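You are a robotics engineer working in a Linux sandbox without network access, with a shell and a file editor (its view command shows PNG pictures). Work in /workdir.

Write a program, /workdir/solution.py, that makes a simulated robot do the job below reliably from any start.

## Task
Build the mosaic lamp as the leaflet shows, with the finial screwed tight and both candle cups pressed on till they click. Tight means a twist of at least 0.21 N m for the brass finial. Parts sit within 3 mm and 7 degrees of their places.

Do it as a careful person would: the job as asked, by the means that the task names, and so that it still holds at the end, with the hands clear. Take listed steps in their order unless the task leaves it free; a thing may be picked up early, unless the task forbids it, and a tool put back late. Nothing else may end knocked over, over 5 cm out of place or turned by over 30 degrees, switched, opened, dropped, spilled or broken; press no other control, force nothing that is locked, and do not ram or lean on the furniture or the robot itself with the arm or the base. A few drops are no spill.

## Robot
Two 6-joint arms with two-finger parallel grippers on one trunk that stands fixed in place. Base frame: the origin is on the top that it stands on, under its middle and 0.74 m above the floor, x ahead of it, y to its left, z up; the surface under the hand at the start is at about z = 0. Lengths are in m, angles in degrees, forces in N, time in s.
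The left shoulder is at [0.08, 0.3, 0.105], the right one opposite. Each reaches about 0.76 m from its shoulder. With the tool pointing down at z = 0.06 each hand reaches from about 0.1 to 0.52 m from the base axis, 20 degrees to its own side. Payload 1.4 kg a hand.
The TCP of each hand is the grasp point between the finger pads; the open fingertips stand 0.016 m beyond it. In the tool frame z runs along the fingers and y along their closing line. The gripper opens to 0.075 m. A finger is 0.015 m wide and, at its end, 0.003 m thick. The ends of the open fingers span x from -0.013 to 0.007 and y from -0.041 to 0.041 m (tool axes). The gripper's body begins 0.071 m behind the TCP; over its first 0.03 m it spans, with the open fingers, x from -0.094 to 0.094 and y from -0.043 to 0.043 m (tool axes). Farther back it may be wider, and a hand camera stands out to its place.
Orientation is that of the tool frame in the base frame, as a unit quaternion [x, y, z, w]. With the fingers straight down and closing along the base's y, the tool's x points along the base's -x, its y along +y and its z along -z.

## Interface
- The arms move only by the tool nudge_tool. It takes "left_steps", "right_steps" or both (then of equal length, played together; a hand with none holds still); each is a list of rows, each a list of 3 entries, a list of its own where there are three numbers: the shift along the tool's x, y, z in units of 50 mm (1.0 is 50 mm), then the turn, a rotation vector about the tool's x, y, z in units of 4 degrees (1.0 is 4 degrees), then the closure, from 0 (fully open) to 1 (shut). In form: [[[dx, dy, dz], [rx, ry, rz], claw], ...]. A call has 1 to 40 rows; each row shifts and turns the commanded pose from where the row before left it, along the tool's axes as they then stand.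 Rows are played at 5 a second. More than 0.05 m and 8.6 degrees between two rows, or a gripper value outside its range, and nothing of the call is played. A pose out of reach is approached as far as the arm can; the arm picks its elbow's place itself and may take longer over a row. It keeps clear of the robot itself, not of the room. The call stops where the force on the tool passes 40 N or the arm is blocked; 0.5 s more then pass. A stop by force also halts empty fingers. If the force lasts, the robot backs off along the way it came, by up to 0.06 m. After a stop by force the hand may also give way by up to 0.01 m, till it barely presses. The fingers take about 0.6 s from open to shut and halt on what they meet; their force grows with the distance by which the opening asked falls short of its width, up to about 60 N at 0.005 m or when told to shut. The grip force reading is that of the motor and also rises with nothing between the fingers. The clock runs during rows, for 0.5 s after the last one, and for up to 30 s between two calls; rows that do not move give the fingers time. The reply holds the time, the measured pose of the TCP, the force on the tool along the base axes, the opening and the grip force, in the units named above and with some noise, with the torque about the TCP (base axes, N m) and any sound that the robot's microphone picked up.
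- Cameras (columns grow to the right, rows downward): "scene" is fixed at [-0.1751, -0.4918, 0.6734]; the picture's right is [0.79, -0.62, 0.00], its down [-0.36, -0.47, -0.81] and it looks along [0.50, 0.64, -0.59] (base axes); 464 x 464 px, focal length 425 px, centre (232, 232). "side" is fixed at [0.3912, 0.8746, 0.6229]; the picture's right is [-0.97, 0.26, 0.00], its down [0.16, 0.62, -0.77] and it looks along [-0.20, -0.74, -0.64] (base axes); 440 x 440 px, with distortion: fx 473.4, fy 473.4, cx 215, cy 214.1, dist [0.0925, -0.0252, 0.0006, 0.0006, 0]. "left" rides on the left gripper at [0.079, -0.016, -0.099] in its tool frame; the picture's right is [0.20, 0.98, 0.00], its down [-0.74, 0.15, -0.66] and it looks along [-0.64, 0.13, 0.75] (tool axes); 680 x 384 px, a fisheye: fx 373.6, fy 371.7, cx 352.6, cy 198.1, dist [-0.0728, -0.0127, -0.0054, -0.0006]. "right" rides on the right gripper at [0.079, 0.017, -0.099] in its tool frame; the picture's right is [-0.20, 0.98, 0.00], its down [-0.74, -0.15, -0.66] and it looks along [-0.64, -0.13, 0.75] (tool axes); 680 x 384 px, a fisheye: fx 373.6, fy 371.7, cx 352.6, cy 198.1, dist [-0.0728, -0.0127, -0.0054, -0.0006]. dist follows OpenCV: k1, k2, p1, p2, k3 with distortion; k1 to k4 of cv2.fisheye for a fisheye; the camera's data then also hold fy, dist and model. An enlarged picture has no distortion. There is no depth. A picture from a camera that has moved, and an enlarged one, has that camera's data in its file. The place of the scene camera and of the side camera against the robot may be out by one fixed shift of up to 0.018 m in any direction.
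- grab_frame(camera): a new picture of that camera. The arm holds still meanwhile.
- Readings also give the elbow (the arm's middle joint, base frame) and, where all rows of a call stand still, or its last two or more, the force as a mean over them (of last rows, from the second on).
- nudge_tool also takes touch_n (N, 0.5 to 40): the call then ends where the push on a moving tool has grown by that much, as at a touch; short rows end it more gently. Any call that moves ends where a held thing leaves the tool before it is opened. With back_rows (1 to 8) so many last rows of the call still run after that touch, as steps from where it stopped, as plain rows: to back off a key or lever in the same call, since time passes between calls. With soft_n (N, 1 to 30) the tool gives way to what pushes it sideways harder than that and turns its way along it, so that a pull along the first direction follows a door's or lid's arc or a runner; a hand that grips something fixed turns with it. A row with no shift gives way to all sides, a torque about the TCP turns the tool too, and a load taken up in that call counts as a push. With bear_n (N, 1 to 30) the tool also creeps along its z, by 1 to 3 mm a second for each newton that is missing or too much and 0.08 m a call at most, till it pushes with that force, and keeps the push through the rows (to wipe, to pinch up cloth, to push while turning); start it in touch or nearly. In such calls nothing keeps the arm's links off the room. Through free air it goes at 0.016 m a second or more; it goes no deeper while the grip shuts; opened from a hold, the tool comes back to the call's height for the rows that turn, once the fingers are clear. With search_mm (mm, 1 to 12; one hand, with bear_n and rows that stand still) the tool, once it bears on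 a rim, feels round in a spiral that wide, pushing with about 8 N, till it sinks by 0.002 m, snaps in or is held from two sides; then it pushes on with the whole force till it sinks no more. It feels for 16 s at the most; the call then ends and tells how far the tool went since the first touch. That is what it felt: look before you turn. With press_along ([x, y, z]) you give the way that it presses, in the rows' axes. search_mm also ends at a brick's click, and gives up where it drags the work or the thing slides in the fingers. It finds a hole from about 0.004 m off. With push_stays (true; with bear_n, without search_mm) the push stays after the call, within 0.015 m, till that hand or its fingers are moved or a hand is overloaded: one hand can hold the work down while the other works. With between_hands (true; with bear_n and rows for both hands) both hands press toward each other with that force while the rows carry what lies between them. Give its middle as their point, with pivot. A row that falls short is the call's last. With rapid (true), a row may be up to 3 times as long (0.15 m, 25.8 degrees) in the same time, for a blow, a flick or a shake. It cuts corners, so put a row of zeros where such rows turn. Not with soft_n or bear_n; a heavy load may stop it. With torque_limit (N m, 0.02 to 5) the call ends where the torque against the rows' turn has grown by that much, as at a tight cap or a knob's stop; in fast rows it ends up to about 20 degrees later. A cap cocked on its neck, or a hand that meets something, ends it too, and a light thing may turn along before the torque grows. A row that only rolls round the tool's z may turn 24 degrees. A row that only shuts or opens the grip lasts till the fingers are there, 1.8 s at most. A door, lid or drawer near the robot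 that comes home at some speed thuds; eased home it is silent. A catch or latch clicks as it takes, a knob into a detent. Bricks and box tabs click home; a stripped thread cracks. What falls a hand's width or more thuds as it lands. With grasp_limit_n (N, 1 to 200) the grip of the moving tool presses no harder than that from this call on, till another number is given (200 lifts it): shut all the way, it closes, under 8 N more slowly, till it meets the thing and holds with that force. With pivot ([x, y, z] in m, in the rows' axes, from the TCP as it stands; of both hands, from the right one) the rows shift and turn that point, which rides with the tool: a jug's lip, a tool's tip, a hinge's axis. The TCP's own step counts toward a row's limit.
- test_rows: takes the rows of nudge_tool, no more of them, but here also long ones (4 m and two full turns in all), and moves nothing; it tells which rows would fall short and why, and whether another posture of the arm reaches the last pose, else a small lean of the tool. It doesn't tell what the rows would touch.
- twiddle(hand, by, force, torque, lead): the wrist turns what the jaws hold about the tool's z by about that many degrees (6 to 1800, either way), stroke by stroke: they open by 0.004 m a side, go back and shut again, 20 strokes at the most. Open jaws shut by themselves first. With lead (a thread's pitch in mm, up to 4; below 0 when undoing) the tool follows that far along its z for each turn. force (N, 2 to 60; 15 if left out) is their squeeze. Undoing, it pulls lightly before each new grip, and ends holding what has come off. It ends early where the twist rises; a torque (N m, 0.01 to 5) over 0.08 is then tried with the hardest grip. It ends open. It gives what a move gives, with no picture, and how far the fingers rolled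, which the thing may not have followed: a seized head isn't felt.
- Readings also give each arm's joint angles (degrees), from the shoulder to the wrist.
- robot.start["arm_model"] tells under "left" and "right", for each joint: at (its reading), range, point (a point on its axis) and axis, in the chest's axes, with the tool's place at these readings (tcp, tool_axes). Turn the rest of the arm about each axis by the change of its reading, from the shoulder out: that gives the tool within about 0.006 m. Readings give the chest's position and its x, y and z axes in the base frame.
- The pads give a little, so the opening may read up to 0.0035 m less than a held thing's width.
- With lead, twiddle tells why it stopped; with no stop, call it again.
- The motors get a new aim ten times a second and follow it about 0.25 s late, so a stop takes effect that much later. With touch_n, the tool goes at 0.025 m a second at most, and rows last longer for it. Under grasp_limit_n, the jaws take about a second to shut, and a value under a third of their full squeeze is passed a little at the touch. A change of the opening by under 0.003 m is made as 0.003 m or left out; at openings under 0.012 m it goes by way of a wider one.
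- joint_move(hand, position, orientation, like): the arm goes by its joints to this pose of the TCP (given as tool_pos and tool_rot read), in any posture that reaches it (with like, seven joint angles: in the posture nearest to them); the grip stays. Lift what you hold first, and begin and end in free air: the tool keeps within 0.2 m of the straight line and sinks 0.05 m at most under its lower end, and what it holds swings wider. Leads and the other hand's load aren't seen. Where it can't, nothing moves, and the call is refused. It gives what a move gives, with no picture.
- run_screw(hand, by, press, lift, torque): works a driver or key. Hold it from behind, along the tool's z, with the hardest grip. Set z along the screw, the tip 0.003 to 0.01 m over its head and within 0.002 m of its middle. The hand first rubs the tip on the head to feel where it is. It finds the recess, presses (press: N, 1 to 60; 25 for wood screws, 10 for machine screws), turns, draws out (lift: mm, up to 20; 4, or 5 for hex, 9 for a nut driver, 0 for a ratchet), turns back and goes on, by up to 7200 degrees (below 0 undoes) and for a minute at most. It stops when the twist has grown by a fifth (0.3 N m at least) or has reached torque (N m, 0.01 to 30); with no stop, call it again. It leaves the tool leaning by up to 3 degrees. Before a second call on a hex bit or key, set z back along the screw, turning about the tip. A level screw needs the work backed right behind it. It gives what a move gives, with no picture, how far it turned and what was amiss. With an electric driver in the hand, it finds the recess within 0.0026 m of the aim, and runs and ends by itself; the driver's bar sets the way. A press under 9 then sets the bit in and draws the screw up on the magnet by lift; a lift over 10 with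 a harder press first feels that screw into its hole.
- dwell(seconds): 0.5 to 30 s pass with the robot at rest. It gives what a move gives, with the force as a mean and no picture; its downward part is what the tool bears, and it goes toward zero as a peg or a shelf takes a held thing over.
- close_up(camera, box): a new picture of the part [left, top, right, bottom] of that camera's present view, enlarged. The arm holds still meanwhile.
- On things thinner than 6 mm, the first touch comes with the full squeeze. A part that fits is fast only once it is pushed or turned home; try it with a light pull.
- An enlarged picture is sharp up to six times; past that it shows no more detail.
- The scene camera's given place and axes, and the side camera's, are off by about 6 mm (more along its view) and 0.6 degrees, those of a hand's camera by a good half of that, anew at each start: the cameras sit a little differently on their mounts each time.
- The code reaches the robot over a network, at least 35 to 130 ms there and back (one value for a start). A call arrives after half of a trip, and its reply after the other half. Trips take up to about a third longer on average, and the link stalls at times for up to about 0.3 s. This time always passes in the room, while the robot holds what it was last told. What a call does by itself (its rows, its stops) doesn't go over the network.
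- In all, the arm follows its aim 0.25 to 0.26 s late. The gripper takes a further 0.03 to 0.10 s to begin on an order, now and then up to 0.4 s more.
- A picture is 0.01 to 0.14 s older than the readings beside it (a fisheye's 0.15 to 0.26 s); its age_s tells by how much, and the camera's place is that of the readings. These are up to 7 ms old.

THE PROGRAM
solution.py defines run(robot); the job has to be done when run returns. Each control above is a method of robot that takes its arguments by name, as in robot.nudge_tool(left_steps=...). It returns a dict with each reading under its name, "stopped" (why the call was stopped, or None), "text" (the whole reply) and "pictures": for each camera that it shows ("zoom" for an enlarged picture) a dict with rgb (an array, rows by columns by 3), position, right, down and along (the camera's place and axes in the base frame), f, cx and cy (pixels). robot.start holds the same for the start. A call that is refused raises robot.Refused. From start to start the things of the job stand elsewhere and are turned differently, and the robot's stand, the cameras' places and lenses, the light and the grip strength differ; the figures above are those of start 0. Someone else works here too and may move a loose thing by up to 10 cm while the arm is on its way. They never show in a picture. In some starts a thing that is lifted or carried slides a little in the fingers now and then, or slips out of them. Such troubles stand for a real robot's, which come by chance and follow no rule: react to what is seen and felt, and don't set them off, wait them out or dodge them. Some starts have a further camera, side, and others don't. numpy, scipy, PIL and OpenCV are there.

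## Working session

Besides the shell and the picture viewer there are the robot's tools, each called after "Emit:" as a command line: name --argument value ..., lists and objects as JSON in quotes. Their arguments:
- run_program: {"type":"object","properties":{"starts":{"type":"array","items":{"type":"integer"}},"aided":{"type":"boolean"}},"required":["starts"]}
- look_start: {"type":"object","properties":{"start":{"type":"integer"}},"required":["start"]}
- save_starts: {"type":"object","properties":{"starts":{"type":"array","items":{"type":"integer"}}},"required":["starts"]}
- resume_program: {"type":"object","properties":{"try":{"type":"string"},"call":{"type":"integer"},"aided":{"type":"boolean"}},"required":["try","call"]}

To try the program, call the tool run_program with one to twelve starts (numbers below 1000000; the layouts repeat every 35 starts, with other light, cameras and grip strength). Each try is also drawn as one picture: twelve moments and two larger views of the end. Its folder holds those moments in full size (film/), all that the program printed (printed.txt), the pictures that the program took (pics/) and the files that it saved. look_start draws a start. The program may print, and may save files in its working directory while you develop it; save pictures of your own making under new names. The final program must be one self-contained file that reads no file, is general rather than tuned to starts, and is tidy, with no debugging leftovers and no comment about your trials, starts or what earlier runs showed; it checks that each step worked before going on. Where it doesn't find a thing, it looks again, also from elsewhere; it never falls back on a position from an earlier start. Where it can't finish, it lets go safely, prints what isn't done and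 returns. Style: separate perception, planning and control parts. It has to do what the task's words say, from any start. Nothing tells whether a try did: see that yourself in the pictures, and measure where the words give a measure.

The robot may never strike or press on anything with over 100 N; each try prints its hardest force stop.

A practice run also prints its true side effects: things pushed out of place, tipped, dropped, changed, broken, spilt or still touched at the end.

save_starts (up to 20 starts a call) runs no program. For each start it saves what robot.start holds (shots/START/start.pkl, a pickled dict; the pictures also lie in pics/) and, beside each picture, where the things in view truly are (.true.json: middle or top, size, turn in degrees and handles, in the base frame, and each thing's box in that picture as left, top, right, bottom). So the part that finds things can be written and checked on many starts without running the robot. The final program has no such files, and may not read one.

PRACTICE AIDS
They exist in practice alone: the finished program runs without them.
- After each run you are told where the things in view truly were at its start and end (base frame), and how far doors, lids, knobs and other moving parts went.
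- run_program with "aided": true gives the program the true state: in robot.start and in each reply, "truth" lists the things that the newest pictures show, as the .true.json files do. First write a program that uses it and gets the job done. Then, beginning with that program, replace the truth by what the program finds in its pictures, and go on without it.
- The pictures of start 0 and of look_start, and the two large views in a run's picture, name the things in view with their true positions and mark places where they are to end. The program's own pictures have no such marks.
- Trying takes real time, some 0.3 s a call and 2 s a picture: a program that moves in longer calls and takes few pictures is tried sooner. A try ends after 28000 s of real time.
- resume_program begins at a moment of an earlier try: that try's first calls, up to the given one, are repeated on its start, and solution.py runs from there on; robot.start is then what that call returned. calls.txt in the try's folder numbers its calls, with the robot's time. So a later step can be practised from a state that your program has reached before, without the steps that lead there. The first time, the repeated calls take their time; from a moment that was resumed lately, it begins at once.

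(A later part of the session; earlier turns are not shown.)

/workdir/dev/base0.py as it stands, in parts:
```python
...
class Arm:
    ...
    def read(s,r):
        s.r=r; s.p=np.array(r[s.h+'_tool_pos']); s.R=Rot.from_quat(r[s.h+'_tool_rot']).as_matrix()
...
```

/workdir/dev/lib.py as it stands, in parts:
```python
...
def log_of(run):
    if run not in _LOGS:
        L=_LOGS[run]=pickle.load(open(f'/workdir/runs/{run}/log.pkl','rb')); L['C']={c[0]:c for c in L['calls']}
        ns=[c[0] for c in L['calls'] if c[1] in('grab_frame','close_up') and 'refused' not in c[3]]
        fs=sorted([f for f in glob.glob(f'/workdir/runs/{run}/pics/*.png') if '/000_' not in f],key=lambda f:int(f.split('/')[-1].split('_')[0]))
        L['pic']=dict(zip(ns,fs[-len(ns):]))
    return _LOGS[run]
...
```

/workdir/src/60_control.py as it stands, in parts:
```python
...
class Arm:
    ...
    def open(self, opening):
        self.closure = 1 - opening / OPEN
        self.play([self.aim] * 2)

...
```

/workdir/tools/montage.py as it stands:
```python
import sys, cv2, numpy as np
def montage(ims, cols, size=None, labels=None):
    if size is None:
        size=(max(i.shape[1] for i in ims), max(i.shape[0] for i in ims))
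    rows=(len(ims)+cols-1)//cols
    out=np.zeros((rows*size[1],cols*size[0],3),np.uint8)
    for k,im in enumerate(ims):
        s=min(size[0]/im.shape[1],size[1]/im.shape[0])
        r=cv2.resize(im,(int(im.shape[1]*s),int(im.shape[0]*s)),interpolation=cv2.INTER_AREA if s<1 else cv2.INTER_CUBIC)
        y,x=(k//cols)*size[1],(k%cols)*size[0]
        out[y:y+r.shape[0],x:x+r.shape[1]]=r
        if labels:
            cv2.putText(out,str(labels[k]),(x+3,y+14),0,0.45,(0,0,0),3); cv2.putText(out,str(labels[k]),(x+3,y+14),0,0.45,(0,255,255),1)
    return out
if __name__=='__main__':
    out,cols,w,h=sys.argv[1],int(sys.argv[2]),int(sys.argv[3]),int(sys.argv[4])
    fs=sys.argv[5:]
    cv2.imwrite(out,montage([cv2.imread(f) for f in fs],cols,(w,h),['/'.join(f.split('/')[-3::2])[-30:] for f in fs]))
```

```bash
cd /workdir && cat src/60_control.py src/65_skills.py; cat dev/fits.py
```

```text
# ======================================================================================
# Control: one arm
# ======================================================================================

class Trouble(Exception):
    """Something did not go as planned."""


class NoWay(Trouble):
    """An arm cannot get to where it was to go, and has not set out."""


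class DeadEnd(Exception):
    """The job cannot be finished."""


class Arm:
    """Moves one arm by true poses.  `pose` is that of the held part, or else of the tool."""
    FRICTION_LAG = np.array([0.15, 0.2, 0.2, 0.12, 0.22, 0.2]) * DEG
    STIFFNESS = np.array([80.0, 80, 80, 10, 10, 10])

    def __init__(self, robot, hand, estimate, reply):
        self.robot, self.hand, self.estimate = robot, hand, estimate
        self.lens = Picture(robot.start["pictures"][hand])
        self.heard = ""
        self.note(reply)
        self.command, self.aim = tool_pose(hand, self.joints), self.joints
        self.trim, self.trend = np.zeros(6), np.zeros(6)
        self.closure = 0.0
        self.part, self.grip = None, np.eye(4)
        self.view, self.frame, self.has_moved = None, None, True

    def call(self, control, **arguments):
        try:
            return getattr(self.robot, control)(**arguments)
        except self.robot.Refused as refusal:
            raise Trouble(f"the robot refused a call: {refusal}") from refusal

    def note(self, reply):
        """Takes in a reply's readings; the tool's pose refines the coarser joint angles."""
        read = {key[len(self.hand) + 1:]: value for key, value in reply.items()
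                if key.startswith(self.hand + "_")}
        signs = [-1, 1, 1, 1, 1, 1] if self.hand == "left" else [1, 1, 1, 1, -1, -1]
        joints = (np.delete(read["joint angles"], 2) - [0, 0, 90, 90, 90, 0]) * signs * DEG
        tool = pose(read["tool_pos"], Rotation.from_quat(read["tool_rot"]).as_matrix())
        weights = np.array([5, 5, 5, 0.7, 0.7, 0.7])
        self.joints = joints + np.linalg.lstsq(
            np.vstack([weights[:, None] * jacobian(self.hand, joints), np.eye(6)]),
            np.r_[weights * difference(tool, tool_pose(self.hand, joints)), np.zeros(6)])[0]
        self.opening = read["opening"]
        self.force, self.moment = np.array(read["contact_force"]), np.array(read["moment"])
        self.heard += reply["text"]

    @property
    def tool(self):
        return self.estimate.tool(self.hand, self.joints, self.view)

    @property
    def pose(self):
        return self.tool @ self.grip

    def reaches(self, goal):
        joints = self.estimate.joints(self.hand, goal @ inverse(self.grip), self.view)
        return joint_room(joints) > -1.5 * DEG

    def joints_at(self, goal):
        if not self.reaches(goal):
            raise Trouble(f"a pose is out of the {self.hand} arm's reach")
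        return self.estimate.joints(self.hand, goal @ inverse(self.grip), self.view)

    def rows_through(self, poses, longest=1.0):
        """Rows that take the commanded pose through these poses, each with the pose that it
        leads to.  The robot takes a row to the nearest 0.1 mm and 0.01 degrees."""
        command = self.command
        for goal in poses:
            pieces = np.inf
            while pieces > 1:
                shift, turn = difference(inverse(command) @ goal, np.eye(4)).reshape(2, 3)
                pieces = 1 + max(length(shift) / 0.049, length(turn) / (8.5 * DEG)) // longest
                shift, degrees = (shift / pieces).round(4), (turn / pieces / DEG).round(2)
                command = command @ pose(shift, degrees * DEG)
                yield [(shift / 0.05).tolist(), (degrees / 4).tolist(), self.closure], command

    def clears_body(self, tool, height):
        """Whether the hand can come down to a pose from this height above it and keep clear
        of the robot's own body, with a little to spare."""
        inward = (ARM_BASE[self.hand] - tool[:3, 3]) * [1, 1, 0]
        if length(inward) > 0.24:
            return True
        down = [self.estimate.joints(self.hand, moved(tool, 6 * MM * unit(inward) + UP * lift))
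                for lift in np.linspace(height, -2 * MM, 4)]
        path = [*np.linspace(self.aim, down[0], 5)[1:-1], *down]
        rows = [row for row, _ in self.rows_through([tool_pose(self.hand, q) for q in path], 100)]
        return "body" not in self.call("test_rows", **{self.hand + "_steps": rows})["text"]

    def play(self, path, pushes=None, **options):
        """Sends a row for each set of joint angles, allowing for friction and for the push
        (force and torque at `pose`) that each row is to exert.  Tells whether all rows ran."""
        commands, self.has_moved = [], True
        for joints, push in zip(path, np.zeros((len(path), 6)) if pushes is None else pushes):
            self.trend = np.clip(self.trend + (joints - self.aim) / (0.2 * DEG), -1, 1)
            self.aim = joints
            reach = lever(tool_pose(self.hand, joints)[:3, :3] @ self.grip[:3, 3])
            strain = push @ reach @ jacobian(self.hand, joints) / self.STIFFNESS
            joints = joints + self.trim + self.FRICTION_LAG * self.trend + strain
            commands.append(tool_pose(self.hand, np.clip(joints, JOINT_LOW, JOINT_HIGH)))
        rows = self.rows_through(commands)
        while batch := list(islice(rows, 40)):
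            options[self.hand + "_steps"] = [row for row, _ in batch]
            reply = self.call("nudge_tool", **options)
            self.note(reply)
            self.command = batch[-1][1]
            dev_move(self, reply)  #DEV
            if reply["stopped"] or "out of reach" in reply["text"]:
                self.command, self.aim = tool_pose(self.hand, self.joints), self.joints
                if self.part and "left the tool" in reply["text"]:
                    self.part.last_place = self.pose[:3, 3]
                    self.part, self.grip = None, np.eye(4)
                    raise Trouble("the part slipped out of the fingers")
                return False
        return True

    def follow(self, waypoints, stride):
        """Goes through joint waypoints by up to `stride` a row, starting and ending gently."""
        dense = np.vstack([np.linspace(a, b, 20) for a, b in zip([self.aim] + waypoints, waypoints)])
        tools = [tool_pose(self.hand, joints) for joints in dense]
        steps = np.array([difference(a, b) for a, b in zip(tools, tools[:1] + tools)])
        rows = np.cumsum(np.maximum(np.linalg.norm(steps[:, :3], axis=1) / stride,
                                    np.linalg.norm(steps[:, 3:], axis=1) / (7.3 * DEG)))
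        paces = np.r_[0.4, np.ones(max(int(np.ceil(rows[-1] - 1.1)), 0)), 0.5, 0.2]
        marks = np.cumsum(paces) / paces.sum() * rows[-1]
        if not self.play(np.array([np.interp(marks, rows, angles) for angles in dense.T]).T):
            raise Trouble(f"the {self.hand} arm was stopped on its way")

    def glide(self, goal, stride=0.012):
        """Goes straight to a pose."""
        start = self.estimate.tool(self.hand, self.aim, self.view) @ self.grip
        way = difference(goal, start)
        self.follow([self.joints_at(moved(start, share * way[:3], share * way[3:]))
                     for share in np.linspace(0.1, 1, 10)], stride)

    def rise(self, height):
        """Goes straight up, by this height or as far as the arm can."""
        for lift in np.arange(height, 0, -5 * MM):
            goal = moved(self.pose, UP * lift)
            if self.reaches(goal):
                return self.glide(goal)

    def sink(self, goal, steps):
        """Comes down to a pose in free air by small steps, making up what the soft joints lack."""
        for height in np.arange(steps)[::-1] * 3 * MM:
            self.glide(moved(goal, UP * height))
            self.trim = np.clip(self.trim + 0.5 * (self.aim - self.joints), -2 * DEG, 2 * DEG)

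    def rest(self):
        """Waits till the arm stands still."""
        for _ in range(4):
            before = self.joints
            self.play([self.aim])
            if abs(self.joints - before).max() < 0.12 * DEG:
                break

    def open(self, opening):
        self.closure = 1 - opening / OPEN
        self.play([self.aim] * 2)

    def release(self):
        opening, self.part, self.grip = clear_opening(self.part.kind), None, np.eye(4)
        self.open(opening)

    def shut(self, force):
        self.closure = 1.0
        self.play([self.aim] * 3, grasp_limit_n=force)

    def sees(self, points):
        """Whether the points are near the camera and in its view."""
        seen = apply(inverse(self.tool @ self.estimate.mount(self.hand)), points)
        return self.lens.shows(seen).mean() > 0.7 and length(seen.mean(0)) < 0.3

    def look(self, points=None):
        """Takes a picture; given points in the room, an enlarged one of them where that helps."""
        if self.has_moved:
            self.rest()
            self.frame = None
            self.view, self.has_moved = self.estimate.new_view(self.hand, self.joints), False
        box = None if points is None else self.lens.box_round(
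            apply(inverse(self.estimate.camera(self.view)), points))
        if box:
            data = self.call("close_up", camera=self.hand, box=box)["pictures"]["zoom"]
        else:
            self.frame = self.frame or self.call("grab_frame", camera=self.hand)
            data = self.frame["pictures"][self.hand]
        tool = inverse(self.estimate.mount(self.hand))
        shapes = [(gripper_shape(self.opening), tool)]
        if self.part:
            shapes.append((self.part.shape, tool @ self.grip))
        return Look(Picture(data), self.view, shapes)


# ======================================================================================
# Control: joining a held part to the lamp
# ======================================================================================

SEATED = 1.2 * MM
LOOSE_HEIGHT = {"finial": 9 * MM, "cup": 6.8 * MM}    # over its seat, when just set on
THREAD_LENGTH, THREAD_PITCH = 7.6 * MM, 1.25 * MM
TIGHTENING_TWIST = 1.45 * 0.21                        # N m: what is asked, with a margin


def height_over(arm, target):
    return arm.pose[2, 3] - target[2, 3]


def under_part(arm, target):
    """The target, shifted to right under the held part."""
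    return moved(target, (arm.pose - target)[:3, 3] * [1, 1, 0])


def lower(arm, target):
    """Lowers the held part till it is at the target or meets something; gives its height."""
    stroke, aim = 9 * MM, np.inf
    while SEATED < height_over(arm, target) < aim + 3.5 * MM:
        aim = max(height_over(arm, target) - stroke, -2.5 * MM)
        arm.glide(moved(target, UP * aim), stroke / 3)
        stroke = 14 * MM
    dev_say("lowered", difference(arm.pose, target) * DEV_UNITS, arm.force)  #DEV
    return height_over(arm, target)


def draw_off(arm, height):
    """Lifts the held part by light pulls; tells whether it came along all the way."""
    start = arm.pose
    while (risen := height_over(arm, start)) < height - 3 * MM:
        arm.glide(moved(start, UP * (risen + 7 * MM)), 3 * MM)
        dev_say("drawn", difference(arm.pose, start) * DEV_UNITS, arm.force)  #DEV
        if height_over(arm, start) < risen + 3 * MM:
            arm.glide(moved(start, UP * risen))
            return False
    return True


def trial_offsets(is_round):
    """Shifts and turns by which to try a part that catches, the smallest first."""
    for radius, count in ((0, 1), (1.6 * MM, 6), (3.2 * MM, 9)):
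        for i in range(count):
            angle = 2 * np.pi * i / count
            for twist in [0] if is_round else (0, 6, -6) if count == 1 else [(0, 5, -5)[i % 3]]:
                yield radius * np.array([np.cos(angle), np.sin(angle), 0]), UP * twist * DEG


def slide_on(arm, target):
    """Slides the held part down to the target.  Where it catches, it is lifted a little
    and set down again, each time somewhat aside."""
    height = lower(arm, target)
    for trial, offset in enumerate(trial_offsets(not arm.part.shape.turn_period)):
        if height < SEATED * min(1 + trial / 4, 2):
            return
        aside = moved(target, *offset)
        arm.glide(moved(aside, UP * (height + 4 * MM)), 3 * MM)
        arm.glide(moved(aside, UP * max(height - 5 * MM, -2.5 * MM)), 3 * MM)
        dev_say("pecked", offset[0][:2] / MM, difference(arm.pose, target) * DEV_UNITS, arm.force)  #DEV
        if height_over(arm, target) < height - 2 * MM:
            lower(arm, aside)
        height = height_over(arm, target)
    if height > 2 * SEATED:
        raise Trouble(f"the {arm.part.kind} does not go down")


def press_home(arm, target):
    """Presses a cup that sits on its peg harder and harder, till it clicks."""
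    def press(forces):
        joints = arm.joints_at(moved(target, UP * height_over(arm, target)))
        arm.play([joints] * len(forces), np.outer(forces, (0, 0, -1, 0, 0, 0)))
        dev_say("press", forces[-1], difference(arm.pose, target) * DEV_UNITS, arm.force, dev_truth("cup", target))  #DEV
        return "snap" in arm.heard or "click" in arm.heard

    target = under_part(arm, target)
    for force in range(6, 28, 3):
        if press([force - 2, force - 1, force]):
            break
        if force >= 15 and height_over(arm, target) > LOOSE_HEIGHT["cup"]:
            break
    if not press(np.linspace(force, 0, 5)[1:]):
        raise Trouble("the cup did not click")


class Screwing:
    """Screws down the held finial, which sits on its thread, by strokes between two yaws."""

    def __init__(self, arm, target, yaws):
        self.arm, self.target = arm, under_part(arm, target)
        self.last_yaw, self.first_yaw = yaws
        self.yaw, self.height = 0.0, height_over(arm, target)

    def turn(self, yaw, step=7 * DEG, push=0.0, **options):
        """Turns the hand about the stem; tells whether it got all the way."""
        yaws = np.linspace(self.yaw, yaw, 2 + int(abs(yaw - self.yaw) / step))[1:]
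        poses = [moved(self.target, UP * self.height, UP * angle) for angle in yaws]
        arrived = self.arm.play([self.arm.joints_at(at) for at in poses],
                                np.tile((0, 0, -push, 0, 0, 0), (len(poses), 1)), **options)
        middle = (self.yaw + yaw) / 2
        self.yaw = yaw if arrived else middle + wrap(self.yaw_as_read() - middle)
        return arrived

    def yaw_as_read(self):
        return yaw_of(inverse(self.target) @ self.arm.pose)

    def relax(self):
        """Takes the strain off the finial."""
        self.turn(self.yaw + wrap(self.yaw_as_read() - self.yaw))

    def swing_back(self, yaw):
        self.arm.open(HOLDS["finial"].width * MM + 0.01)
        self.turn(yaw)

    def run_down(self):
        """Turns the finial with a light grip till it meets its seat."""
        stroke = (self.first_yaw - self.last_yaw) / (2 * np.pi)
        self.turn(self.first_yaw, push=1)
        for _ in range(int((THREAD_LENGTH / THREAD_PITCH + 3) / stroke)):
            self.arm.shut(HOLDS["finial"].force)
            is_free = self.turn(self.last_yaw, push=2, torque_limit=0.12)
            dev_say("turned", is_free, self.height / MM, difference(self.arm.pose, self.target)[:3] / MM, self.arm.moment[2], self.arm.opening, dev_truth("finial", self.target))  #DEV
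            if height_over(self.arm, self.target) > LOOSE_HEIGHT["finial"] + SEATED:
                raise Trouble("the finial does not take its thread")
            sunk = THREAD_PITCH * (self.first_yaw - self.yaw) / (2 * np.pi)
            self.height = max(min(self.height, THREAD_LENGTH) - sunk, 0)
            if not is_free and (self.height < 1.5 * MM or sunk < 0.1 * MM):
                return
            self.swing_back(self.first_yaw)
        raise Trouble("the finial does not come to its seat")

    def twists(self, count):
        """Turns on by small steps, and gives the twist that is read after each."""
        for _ in range(count):
            self.turn(self.yaw - 3 * DEG, 1.1 * DEG, push=2 * (self.arm.closure == 1))
            dev_say("twist", self.arm.moment[2], wrap(self.yaw_as_read() - self.yaw) / DEG, self.arm.opening, dev_truth("finial", self.target)[3:], dev_truth("bracket", self.target)[3:], dev_truth("foot", self.target))  #DEV
            yield self.arm.moment[2]

    def tighten(self):
        """Draws the finial tight with a hard grip, allowing for the wrist's own friction."""
        steps = min(int((self.first_yaw - self.last_yaw) / (3 * DEG)), 26)
        for force in (48, 60, 60):
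            self.swing_back((self.first_yaw + self.last_yaw + 3 * DEG * steps) / 2)
            friction, twists = np.mean(list(self.twists(6))[1:]), []
            self.arm.shut(force)
            for twist in self.twists(steps - 6):
                twists.append(twist - friction)
                if sum(twists[-3:]) / 3 > TIGHTENING_TWIST:
                    return self.relax()
            self.relax()
        raise Trouble("the finial does not draw tight")


"""fits.py out RUN call[,call...] [RUN calls ...] : pictures with logged fits"""
import sys; exec(open('/workdir/dev/lib.py').read())
import os
def shot(run,n,L={},marks=True):
    L[run]=log_of(run)
    f=L[run]['pic'][n]; im=cv2.imread(f); k=0
    for e in L[run]['ev']:
        if e[0]=='fit' and e[1]==n:
            if marks:
                for a,b in zip(e[6],e[7]): cv2.circle(im,tuple((a*16).astype(int)),14,(0,255,0) if b>.35 else (255,0,255),-1,cv2.LINE_AA,4)
            k+=1; cv2.putText(im,f'{n} {e[2]} {e[3]:.2f} {e[4]:.2f} {e[5]:.1f}',(4,16*k),0,.5,(0,0,0),3); cv2.putText(im,f'{n} {e[2]} {e[3]:.2f} {e[4]:.2f} {e[5]:.1f}',(4,16*k),0,.5,(255,255,255),1)
    return im
def sheet(ims,out,H=420,W=1700):
    ims=[cv2.resize(i,(int(i.shape[1]*H/i.shape[0]),H),interpolation=cv2.INTER_AREA) for i in ims]; rows=[[]]
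    for i in ims:
        if sum(j.shape[1] for j in rows[-1])+i.shape[1]>W: rows.append([])
        rows[-1].append(i)
    rows=[np.hstack(r) for r in rows]; w=max(r.shape[1] for r in rows)
    cv2.imwrite(out,np.vstack([np.pad(r,((0,0),(0,w-r.shape[1]),(0,0))) for r in rows]))
if __name__=='__main__' and sys.argv[0].endswith('fits.py'):
    a=sys.argv[2:]; sheet([shot(r,int(n),marks=not os.environ.get('PLAIN')) for r,ns in zip(a[::2],a[1::2]) for n in ns.split(',')],sys.argv[1],int(os.environ.get('H',420)))
```

```bash
cd /workdir && python3 - <<'E'
exec(open('/workdir/dev/lib.py').read())
L=log_of('017_start3')
for c in L['calls']:
    if 40<c[0]<100 and c[1] in('grab_frame','close_up'):
        print(c[0],c[1],c[2]['camera'],[(e[2],round(e[3],2),round(e[4],2),round(float(e[5]),1)) for e in L['ev'] if e[0]=='fit' and e[1]==c[0] and e[3]>0.28])
E
```

```text
41 close_up right [('new bell', 0.32, np.float64(1.0), 0.0)]
42 close_up right [('new cup', 0.28, np.float64(1.0), 0.0)]
43 close_up right []
46 grab_frame right [('fingers', 0.78, np.float64(1.0), 1.3), ('new foot', 0.41, np.float64(1.0), 0.0), ('new bell', 0.45, np.float64(1.0), 0.0), ('new bell', 0.41, np.float64(0.9), 0.0), ('new cup', 0.45, np.float64(1.0), 0.0), ('new cup', 0.52, np.float64(0.84), 0.0), ('new candle', 0.66, np.float64(1.0), 0.0), ('new candle', 0.66, np.float64(1.0), 0.0), ('new candle', 0.6, np.float64(1.0), 0.0), ('candle', 0.66, np.float64(1.0), 1.6), ('candle', 0.63, np.float64(1.0), 1.7)]
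47 close_up right [('new foot', 0.3, np.float64(1.0), 0.0)]
48 close_up right [('new bell', 0.3, np.float64(1.0), 0.0)]
49 close_up right [('new bell', 0.32, np.float64(0.9), 0.0)]
50 close_up right [('new cup', 0.47, np.float64(0.83), 0.0)]
51 close_up right [('new cup', 0.3, np.float64(1.0), 0.0)]
52 close_up right [('new candle', 0.61, np.float64(1.0), 0.0)]
53 close_up right [('new candle', 0.58, np.float64(1.0), 0.0)]
56 grab_frame right [('fingers', 0.8, np.float64(1.0), 1.1), ('candle', 0.28, np.float64(1.0), 3.4), ('new shade', 0.42, np.float64(1.0), 0.0), ('new shade', 0.39, np.float64(1.0), 0.0), ('new bell', 0.35, np.float64(0.76), 0.0), ('new cup', 0.51, np.float64(0.66), 0.0), ('new cup', 0.34, np.float64(0.98), 0.0), ('new collar', 0.42, np.float64(0.26), 0.0), ('new collar', 0.33, np.float64(1.0), 0.0)]
57 close_up right [('new shade', 0.39, np.float64(1.0), 0.0)]
58 close_up right [('new shade', 0.43, np.float64(1.0), 0.0)]
59 close_up right [('new cup', 0.28, np.float64(0.98), 0.0)]
60 close_up right [('new collar', 0.3, np.float64(1.0), 0.0)]
63 grab_frame right [('new shade', 0.42, np.float64(0.65), 0.0), ('new shade', 0.79, np.float64(0.14), 0.0), ('new bell', 0.28, np.float64(0.71), 0.0), ('new cup', 0.3, np.float64(0.49), 0.0), ('new blue bead', 0.59, np.float64(0.18), 0.0), ('new blue bead', 0.31, np.float64(1.0), 0.0)]
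64 close_up right []
67 grab_frame right [('new bracket', 0.36, np.float64(1.0), 0.0), ('new bracket', 0.34, np.float64(0.83), 0.0), ('new bell', 0.5, np.float64(0.54), 0.0), ('new cup', 0.35, np.float64(0.47), 0.0), ('new collar', 0.5, np.float64(1.0), 0.0), ('new collar', 0.34, np.float64(0.92), 0.0), ('new collar', 0.29, np.float64(1.0), 0.0)]
68 close_up right [('new bracket', 0.32, np.float64(1.0), 0.0)]
69 close_up right []
70 close_up right [('new collar', 0.34, np.float64(1.0), 0.0)]
71 close_up right []
75 grab_frame right [('new shade', 0.42, np.float64(0.93), 0.0), ('new shade', 0.57, np.float64(0.39), 0.0), ('new bell', 0.38, np.float64(1.0), 0.0), ('new cup', 0.44, np.float64(1.0), 0.0), ('new blue bead', 0.34, np.float64(0.51), 0.0), ('cup', 0.53, np.float64(1.0), 0.9), ('shade', 0.29, np.float64(0.38), 3.5)]
76 close_up right [('new shade', 0.43, np.float64(1.0), 0.0)]
77 close_up right [('new bell', 0.33, np.float64(1.0), 0.0)]
78 close_up right [('new cup', 0.69, np.float64(1.0), 0.0)]
82 grab_frame right [('cup', 0.3, np.float64(0.8), 3.3), ('new shade', 0.5, np.float64(1.0), 0.0), ('new shade', 0.42, np.float64(1.0), 0.0), ('new shade', 0.42, np.float64(1.0), 0.0), ('new collar', 0.33, np.float64(0.73), 0.0), ('shade', 0.49, np.float64(1.0), 1.3), ('cup', 0.29, np.float64(0.8), 3.9)]
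83 close_up right [('new shade', 0.74, np.float64(1.0), 0.0)]
84 close_up right [('new shade', 0.42, np.float64(1.0), 0.0), ('new cup', 0.48, np.float64(0.92), 0.0)]
85 close_up right [('new cup', 0.79, np.float64(0.87), 0.0)]
89 close_up left []
92 grab_frame left [('new cup', 0.5, np.float64(0.72), 0.0), ('new cup', 0.41, np.float64(1.0), 0.0), ('new cup', 0.32, np.float64(1.0), 0.0)]
93 close_up left [('new cup', 0.41, np.float64(1.0), 0.0)]
94 close_up left []
98 grab_frame right [('new cup', 0.33, np.float64(1.0), 0.0)]
99 close_up right [('new cup', 0.3, np.float64(1.0), 0.0)]
```

```bash
cd /workdir && H=384 python3 dev/fits.py /tmp/a.png 017_start3 46,47,56,63,67,75,82,85
```

```text
(no output)
```

View /tmp/a.png

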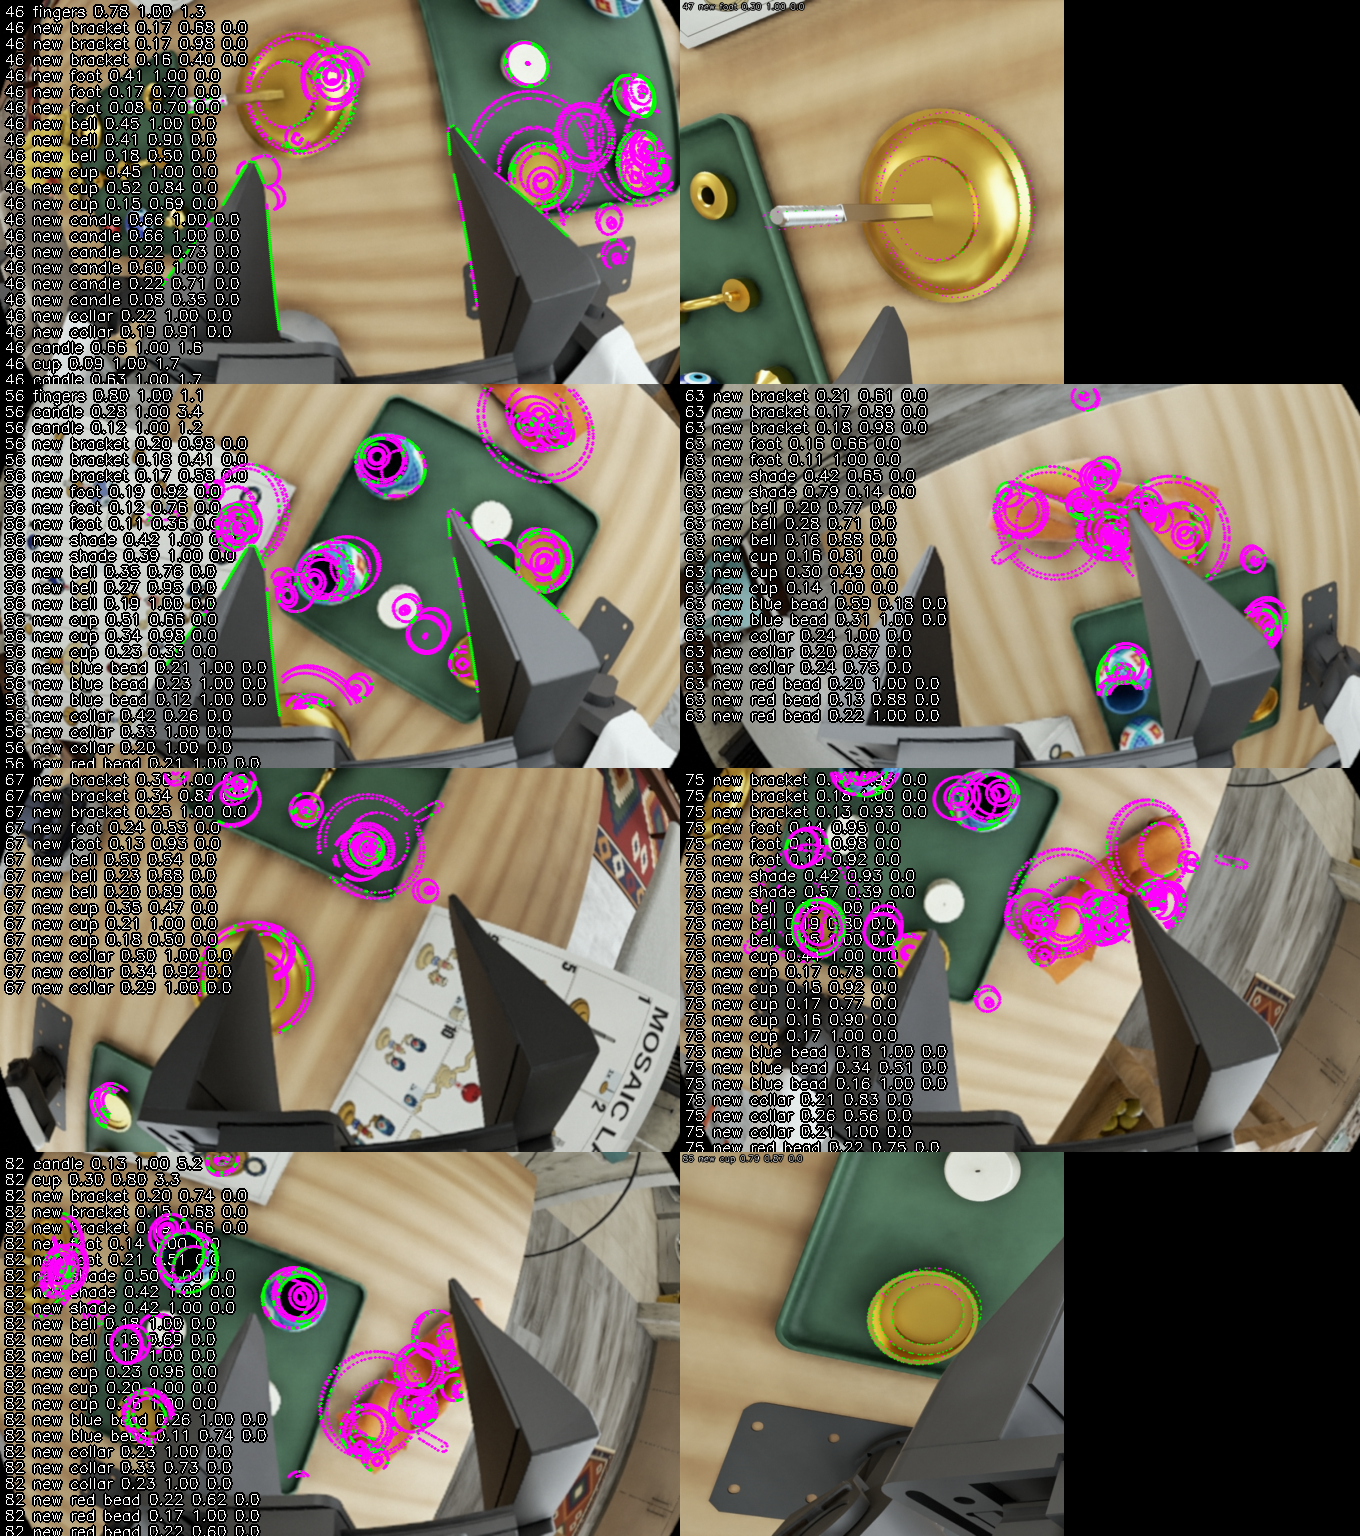

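```bash
cd /workdir && cat src/35_map.py src/30_vision.py
```

```text
# ======================================================================================
# Perception: one estimate of the arms' errors and the parts' places, from all pictures
# ======================================================================================

@dataclass(eq=False)
class View:
    """Where a picture was taken: the joints as read, and the unknowns for their play."""
    hand: str
    joints: np.ndarray
    play: np.ndarray


@dataclass(eq=False)
class Mark:
    """A pose at which something stands still: a first guess, and the unknowns that mend it."""
    guess: np.ndarray
    unknowns: np.ndarray


@dataclass(eq=False)
class Sighting:
    """A mark (or with none, the hand's own fingers) as fitted in a view."""
    view: View
    mark: Mark
    fit: Fit
    linear: tuple = None


class Estimate:
    """Least squares over all sightings.

    For each arm it holds the offsets of its joints, their sag, and the errors in the pose
    of its base and of its camera.  Poses in the room that come from here are true ones.
    """
    ARM_SIGMAS = np.r_[np.array([1.5, 0.7, 0.7, 2.5, 1.5, 2.5]) * DEG,
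                       1e-6, 0.01, 0.01, 0.04, 0.04, 0.04,
                       np.array([10, 8, 5]) * MM, np.array([0.3, 0.6, 0.3]) * DEG,
                       np.array([2.2, 2.2, 4.5]) * MM, np.array([0.2, 0.2, 0.2]) * DEG]
    PLAY_SIGMAS = np.array([0.13, 0.05, 0.05, 0.1, 0.1, 0.12]) * DEG
    USUAL_SAG = np.array([0, 0.016, 0.005, 0.11, 0.11, 0.05])

    def __init__(self):
        self.values, self.sigmas, self.spread = np.zeros(0), np.zeros(0), np.zeros((0, 0))
        self.arms = {hand: self.new_unknowns(self.ARM_SIGMAS) for hand in HANDS}
        self.sightings = []

    def new_unknowns(self, sigmas):
        self.values = np.r_[self.values, np.zeros(len(sigmas))]
        self.sigmas = np.r_[self.sigmas, sigmas]
        self.spread = block_diag(self.spread, np.diag(sigmas) ** 2)
        return np.arange(len(self.values) - len(sigmas), len(self.values))

    def new_view(self, hand, joints):
        return View(hand, joints, self.new_unknowns(self.PLAY_SIGMAS))

    def new_mark(self, guess, sigmas):
        return Mark(guess, self.new_unknowns(sigmas))

    def place(self, mark):
        return moved(mark.guess, *self.values[mark.unknowns].reshape(2, 3))

    def base(self, hand):
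        shift, turn = self.values[self.arms[hand][12:18]].reshape(2, 3)
        return pose(ARM_BASE[hand] + shift, turn) @ pose(-ARM_BASE[hand])

    def mount(self, hand):
        return CAMERA_MOUNT[hand] @ pose(*self.values[self.arms[hand][18:]].reshape(2, 3))

    def joint_errors(self, hand, joints, view=None):
        offsets, sag = self.values[self.arms[hand][:12]].reshape(2, 6)
        play = self.values[view.play] if view else 0
        return offsets + (self.USUAL_SAG + sag) * weight_levers(hand, joints) + play

    def tool(self, hand, joints, view=None):
        """The tool's true pose at these readings, with the joints' play as in the view."""
        return self.base(hand) @ tool_pose(hand, joints + self.joint_errors(hand, joints, view))

    def joints(self, hand, tool, view=None):
        """The readings at which the tool truly has this pose, or None."""
        joints = joints_for(hand, inverse(self.base(hand)) @ tool)
        if joints is None:
            return None
        return joints - self.joint_errors(hand, joints - self.values[self.arms[hand][:6]], view)

    def camera(self, view):
        return self.tool(view.hand, view.joints, view) @ self.mount(view.hand)

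    def predict(self, view, mark):
        """A mark's pose in the camera's frame, the unknowns behind it and its slopes by them."""
        hand, arm = view.hand, self.arms[view.hand]
        if mark is None:
            seen = inverse(self.mount(hand))
            return seen, arm[18:], -lever(seen[:3, 3])
        back, place = inverse(self.camera(view)), self.place(mark)
        seen, into_camera = back @ place, block_diag(back[:3, :3], back[:3, :3])
        joints = view.joints + self.joint_errors(hand, view.joints, view)
        by_joints = (lever(place[:3, 3] - self.tool(hand, view.joints, view)[:3, 3])
                     @ jacobian(hand, joints))
        by_arm = np.c_[by_joints, by_joints, by_joints * weight_levers(hand, view.joints),
                       lever(place[:3, 3] - ARM_BASE[hand])]
        return (seen, np.r_[view.play, arm, mark.unknowns],
                np.c_[-into_camera @ by_arm, -lever(seen[:3, 3]), into_camera])

    def expect(self, view, mark):
        """A mark's pose in the camera's frame, and its covariance."""
        seen, unknowns, slopes = self.predict(view, mark)
        return seen, slopes @ self.spread[np.ix_(unknowns, unknowns)] @ slopes.T

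    def surprise(self, view, mark, fit):
        """By how many sigmas a fit differs from what was expected of the mark."""
        return fit.blend(*self.expect(view, mark))[1]

    def add(self, view, mark, fit):
        self.sightings.append(Sighting(view, mark, fit))
        for _ in range(6):
            if self.improve() < 0.001:
                break

    def improve(self):
        """One robust Gauss-Newton step; gives its size."""
        knowledge, pull = np.diag(self.sigmas ** -2), -self.values / self.sigmas ** 2
        for sighting in self.sightings:
            is_new = sighting.linear is None
            unknowns, misfit, slopes = self.misfit(sighting)
            weight = 1 if is_new else 1 / (1 + misfit @ misfit / 25)
            knowledge[np.ix_(unknowns, unknowns)] += weight * slopes.T @ slopes
            pull[unknowns] -= weight * slopes.T @ misfit
        scale = np.outer(self.sigmas, self.sigmas)
        self.spread = np.linalg.inv(knowledge * scale) * scale
        step = self.spread @ pull
        self.values = self.values + step
        return abs(step).max()

    def misfit(self, sighting):
        """A sighting's unknowns, misfit and slopes; worked out anew when the unknowns change."""
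        if sighting.linear:
            unknowns, values, misfit, slopes = sighting.linear
            if abs(self.values[unknowns] - values).max() < 0.003:
                return unknowns, misfit + slopes @ (self.values[unknowns] - values), slopes
        fit = sighting.fit
        seen, unknowns, slopes = self.predict(sighting.view, sighting.mark)
        misfit, slopes = fit.root @ difference(seen, fit.pose) + fit.rest, fit.root @ slopes
        sighting.linear = unknowns, self.values[unknowns], misfit, slopes
        return unknowns, misfit, slopes


# ======================================================================================
# Perception: fitting shapes to pictures
# ======================================================================================

class Picture:
    """One picture of a hand camera, plain (fisheye) or enlarged, with its lens."""

    def __init__(self, data):
        self.rgb = np.asarray(data["rgb"], np.uint8)
        self.focal = np.array([data["f"], data.get("fy", data["f"])], float)
        self.centre = np.array([data["cx"], data["cy"]], float) - 0.8
        self.size = np.array(self.rgb.shape[1::-1])
        self.angles = np.linspace(0, 1.3, 400)
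        if data.get("model") == "fisheye":
            self.radii = self.angles * np.polyval([*data["dist"][::-1], 1], self.angles ** 2)
        else:
            self.radii = np.tan(self.angles)
        self.read_pose = pose(data["position"], Rotation.from_matrix(np.c_[data["right"], data["down"], data["along"]]).as_matrix())  #DEV
        self.gradients = {}

    def project(self, points):
        """Pixels of points given in the camera's frame."""
        across = np.maximum(np.hypot(points[..., 0], points[..., 1]), 1e-12)
        radius = np.interp(np.arctan2(across, points[..., 2]), self.angles, self.radii)
        return self.centre + self.focal * points[..., :2] * (radius / across)[..., None]

    def rays(self, pixels):
        flat = (pixels - self.centre) / self.focal
        angle = np.interp(np.linalg.norm(flat, axis=-1), self.radii, self.angles)[..., None]
        return np.concatenate([unit(flat) * np.sin(angle), np.cos(angle)], -1)

    def shows(self, points, border=4):
        pixels = self.project(points)
        inside = (pixels > border) & (pixels < self.size - 1 - border)
        return inside.all(-1) & (unit(points)[..., 2] > 0.6)

    def box_round(self, points):
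        """A square round those of the points that are in view; None if it takes up the view."""
        pixels = self.project(points[self.shows(points, -10)])
        side = max(np.ptp(pixels, axis=0).max() + 40, 140) if len(pixels) else np.inf
        if side > self.size.min():
            return None
        corner = np.clip((pixels.min(0) + pixels.max(0) - side) / 2, 0, self.size - side)
        return [int(value) for value in (*corner, *(corner.astype(int) + side))]

    def edge_strength(self, pixels, normals, blur):
        """How much more the colour changes across than along each given edge, per pixel."""
        if blur not in self.gradients:
            smooth = cv2.GaussianBlur(np.sqrt(self.rgb + np.float32(20)), (0, 0), blur)
            dx, dy = (cv2.Scharr(smooth, -1, *order, scale=blur / 32) for order in ((1, 0), (0, 1)))
            self.gradients[blur] = np.dstack([(dx * dx - dy * dy).sum(2), (2 * dx * dy).sum(2)])
        tensor = cv2.remap(self.gradients[blur], pixels.astype(np.float32), None, cv2.INTER_CUBIC)
        x, y = normals[..., 0], normals[..., 1]
        return np.sqrt(np.maximum(tensor[..., 0] * (x * x - y * y) + tensor[..., 1] * 2 * x * y, 0))


@dataclass
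class Fit:
    """A shape's pose in a camera's frame, as one picture shows it."""
    pose: np.ndarray
    root: np.ndarray      # root @ difference(other pose, pose) + rest is the misfit in sigmas
    rest: np.ndarray
    score: float          # the share of the edges in view that were found
    seen: float           # the share of the edges that nothing else hides
    extent: int           # how many of them that is

    @property
    def evidence(self):
        """Grows with each edge that was found, and falls with each that was missed."""
        return (self.score - 0.4) * self.extent

    def blend(self, guess, spread):
        """The likeliest pose, given a guess and its covariance too, and by how many sigmas
        the fit differs from that guess."""
        misfit = self.root @ difference(guess, self.pose) + self.rest
        weighed = np.linalg.solve(np.eye(6) + self.root @ spread @ self.root.T, misfit)
        return (moved(guess, *(-spread @ self.root.T @ weighed).reshape(2, 3)),
                np.sqrt(misfit @ weighed))


class Outline:
    """The edges that a shape shows at a pose in a picture; screens are (thing, pose)."""

    def __init__(self, picture, shape, at, screens, most=300):
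        edges = shape.edges(inverse(at)[:3, 3], 2 * most)
        points = apply(at, edges[:, :3])
        free = picture.shows(points)
        for screen, where in screens:
            back = inverse(where)
            free[free] = ~screen.hides(apply(back, points[free]), back[:3, 3], 0.8 * MM)
        self.picture, self.seen, self.extent = picture, free.mean(), free.sum()
        self.edges = thinned(edges[free], most)

    def at(self, frame):
        """Pixels, normals, their change with the pose, and pixels per metre of the edges."""
        points = apply(frame, self.edges[:, :3])
        pixels = self.picture.project(points)
        slopes = (self.picture.project(points[:, None] + 1e-5 * np.eye(3)) - pixels[:, None]) / 1e-5
        along = np.einsum("ni,nij->nj", self.edges[:, 3:6] @ frame[:3, :3].T, slopes)
        normals = unit(along[:, ::-1] * [1, -1])
        by_shift = np.einsum("nij,nj->ni", slopes, normals)
        change = np.c_[by_shift, np.cross(points - frame[:3, 3], by_shift)]
        return pixels, normals, change, np.linalg.norm(by_shift, axis=1)


def slide_to_edges(outline, at, reach):
    """The pose slid across the line of sight, by up to reach, to where edges match best."""
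    picture = outline.picture
    pixels, normals, _, scale = outline.at(at)
    pick = slice(None, None, max(1, len(pixels) // 120))
    span = reach * np.median(scale)
    blur = 1.0 if span < 24 else 2.0 if span < 60 else 3.0
    steps = np.arange(-np.ceil(span / blur), np.ceil(span / blur) + 1) * blur
    shifts = np.array([s for s in product(steps, steps) if np.hypot(*s) <= span + blur])
    strength = picture.edge_strength(pixels[pick, None] + shifts, normals[pick, None], blur)
    match = (strength / (strength + 0.6)).mean(0)
    best = shifts[np.argmax(match * (1 - 0.15 * (shifts ** 2).sum(1) / (span + blur) ** 2))]
    middle = apply(at, outline.edges[:, :3].mean(0))
    return moved(at, picture.rays(picture.project(middle) + best) * length(middle) - middle)


def nearest_edges(picture, pixels, normals, window, blur):
    """For each model edge the way, in pixels along its normal, to an edge, and its strength."""
    steps = np.linspace(-1.5, 1.5, 25) * window[:, None]
    strength = picture.edge_strength(pixels[:, None] + steps[..., None] * normals[:, None],
                                     normals[:, None], blur)
    left, middle, right = strength[:, :-2], strength[:, 1:-1], strength[:, 2:]
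    appeal = np.sqrt(middle) * np.exp(-0.5 * (steps[:, 1:-1] / window[:, None]) ** 2)
    appeal *= (middle >= left) & (middle > right)
    best = np.arange(len(pixels)), appeal.argmax(1)
    bend = np.maximum(2 * middle[best] - left[best] - right[best], 1e-6)
    way = steps[:, 1:-1][best] + np.clip((right[best] - left[best]) / bend, -1, 1) * window / 16
    return way, middle[best] * (appeal[best] > 0)


def model_error(at, pixels, scale, blur):
    """The covariance of a fit's errors that do not average out over its edges."""
    size = length(pixels.std(0))
    along = at[:3, 3] * (0.002 + (0.2 + 0.5 * blur.mean()) / size)
    across = 0.05 * MM + 0.15 / np.median(scale)
    return block_diag(np.outer(along, along) + across ** 2 * np.eye(3),
                      (0.2 * DEG + 0.4 / size) ** 2 * np.eye(3))


def fit_shape(picture, shape, guess, spread, screens=(), reach=0.0):
    """Fits a shape to a picture, from a guessed pose in the camera's frame.

    spread is the guess's covariance (6 x 6) and reach how far to look across the line of
    sight first.  Gives None if too little of the shape is in view.
    """
    at, prior = guess, np.linalg.inv(spread)
    outline = Outline(picture, shape, at, screens)
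    if reach and len(outline.edges) >= 20:
        at = slide_to_edges(outline, at, reach)
    for window, renew in ((1.0, reach > 0), (0.8, False), (0.5, True), (0.3, False), (0.2, True),
                          (0.15, False), (0.15, False)):
        if renew:
            outline = Outline(picture, shape, at, screens)
        if len(outline.edges) < 20:
            return None
        pixels, normals, change, scale = outline.at(at)
        blur = outline.edges[:, 6] * scale
        way, strength = nearest_edges(picture, pixels, normals,
                                      1 + window * (1 + MM * scale) + blur, 0.7 if window < 0.6 else 1.0)
        sigma = np.hypot(0.3 + 0.3 * window * (1 + MM * scale), blur)
        clear = strength ** 2 / (strength ** 2 + 0.2 ** 2)
        step, off = np.zeros(6), difference(at, guess)
        for _ in range(4):
            agree = 1 / (1 + ((way - change @ step) / (1.5 * sigma)) ** 2) ** 2
            rows = change * (0.1 * clear * agree / sigma ** 2)[:, None]
            knowledge = rows.T @ change
            step = np.linalg.solve(knowledge + prior, rows.T @ way - prior @ off)
        at = moved(at, step[:3], step[3:])
    root = np.linalg.cholesky(knowledge + np.diag([1, 1, 1, 0.01, 0.01, 0.01])).T
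    rest = np.linalg.solve(root.T, knowledge @ step - rows.T @ way)
    doubt = np.linalg.inv(np.linalg.cholesky(
        np.eye(6) + root @ model_error(at, pixels, scale, blur) @ root.T))
    score = float((clear * np.sqrt(agree)).mean())
    fit = Fit(at, doubt @ root, doubt @ rest, score, outline.seen, outline.extent)
    fit.dbg = (outline, pixels, normals, way, strength, agree * clear, change, step)  #DEV
    return fit


def best_of(fits):
    return max(filter(None, fits), key=lambda fit: fit.score, default=None)
```

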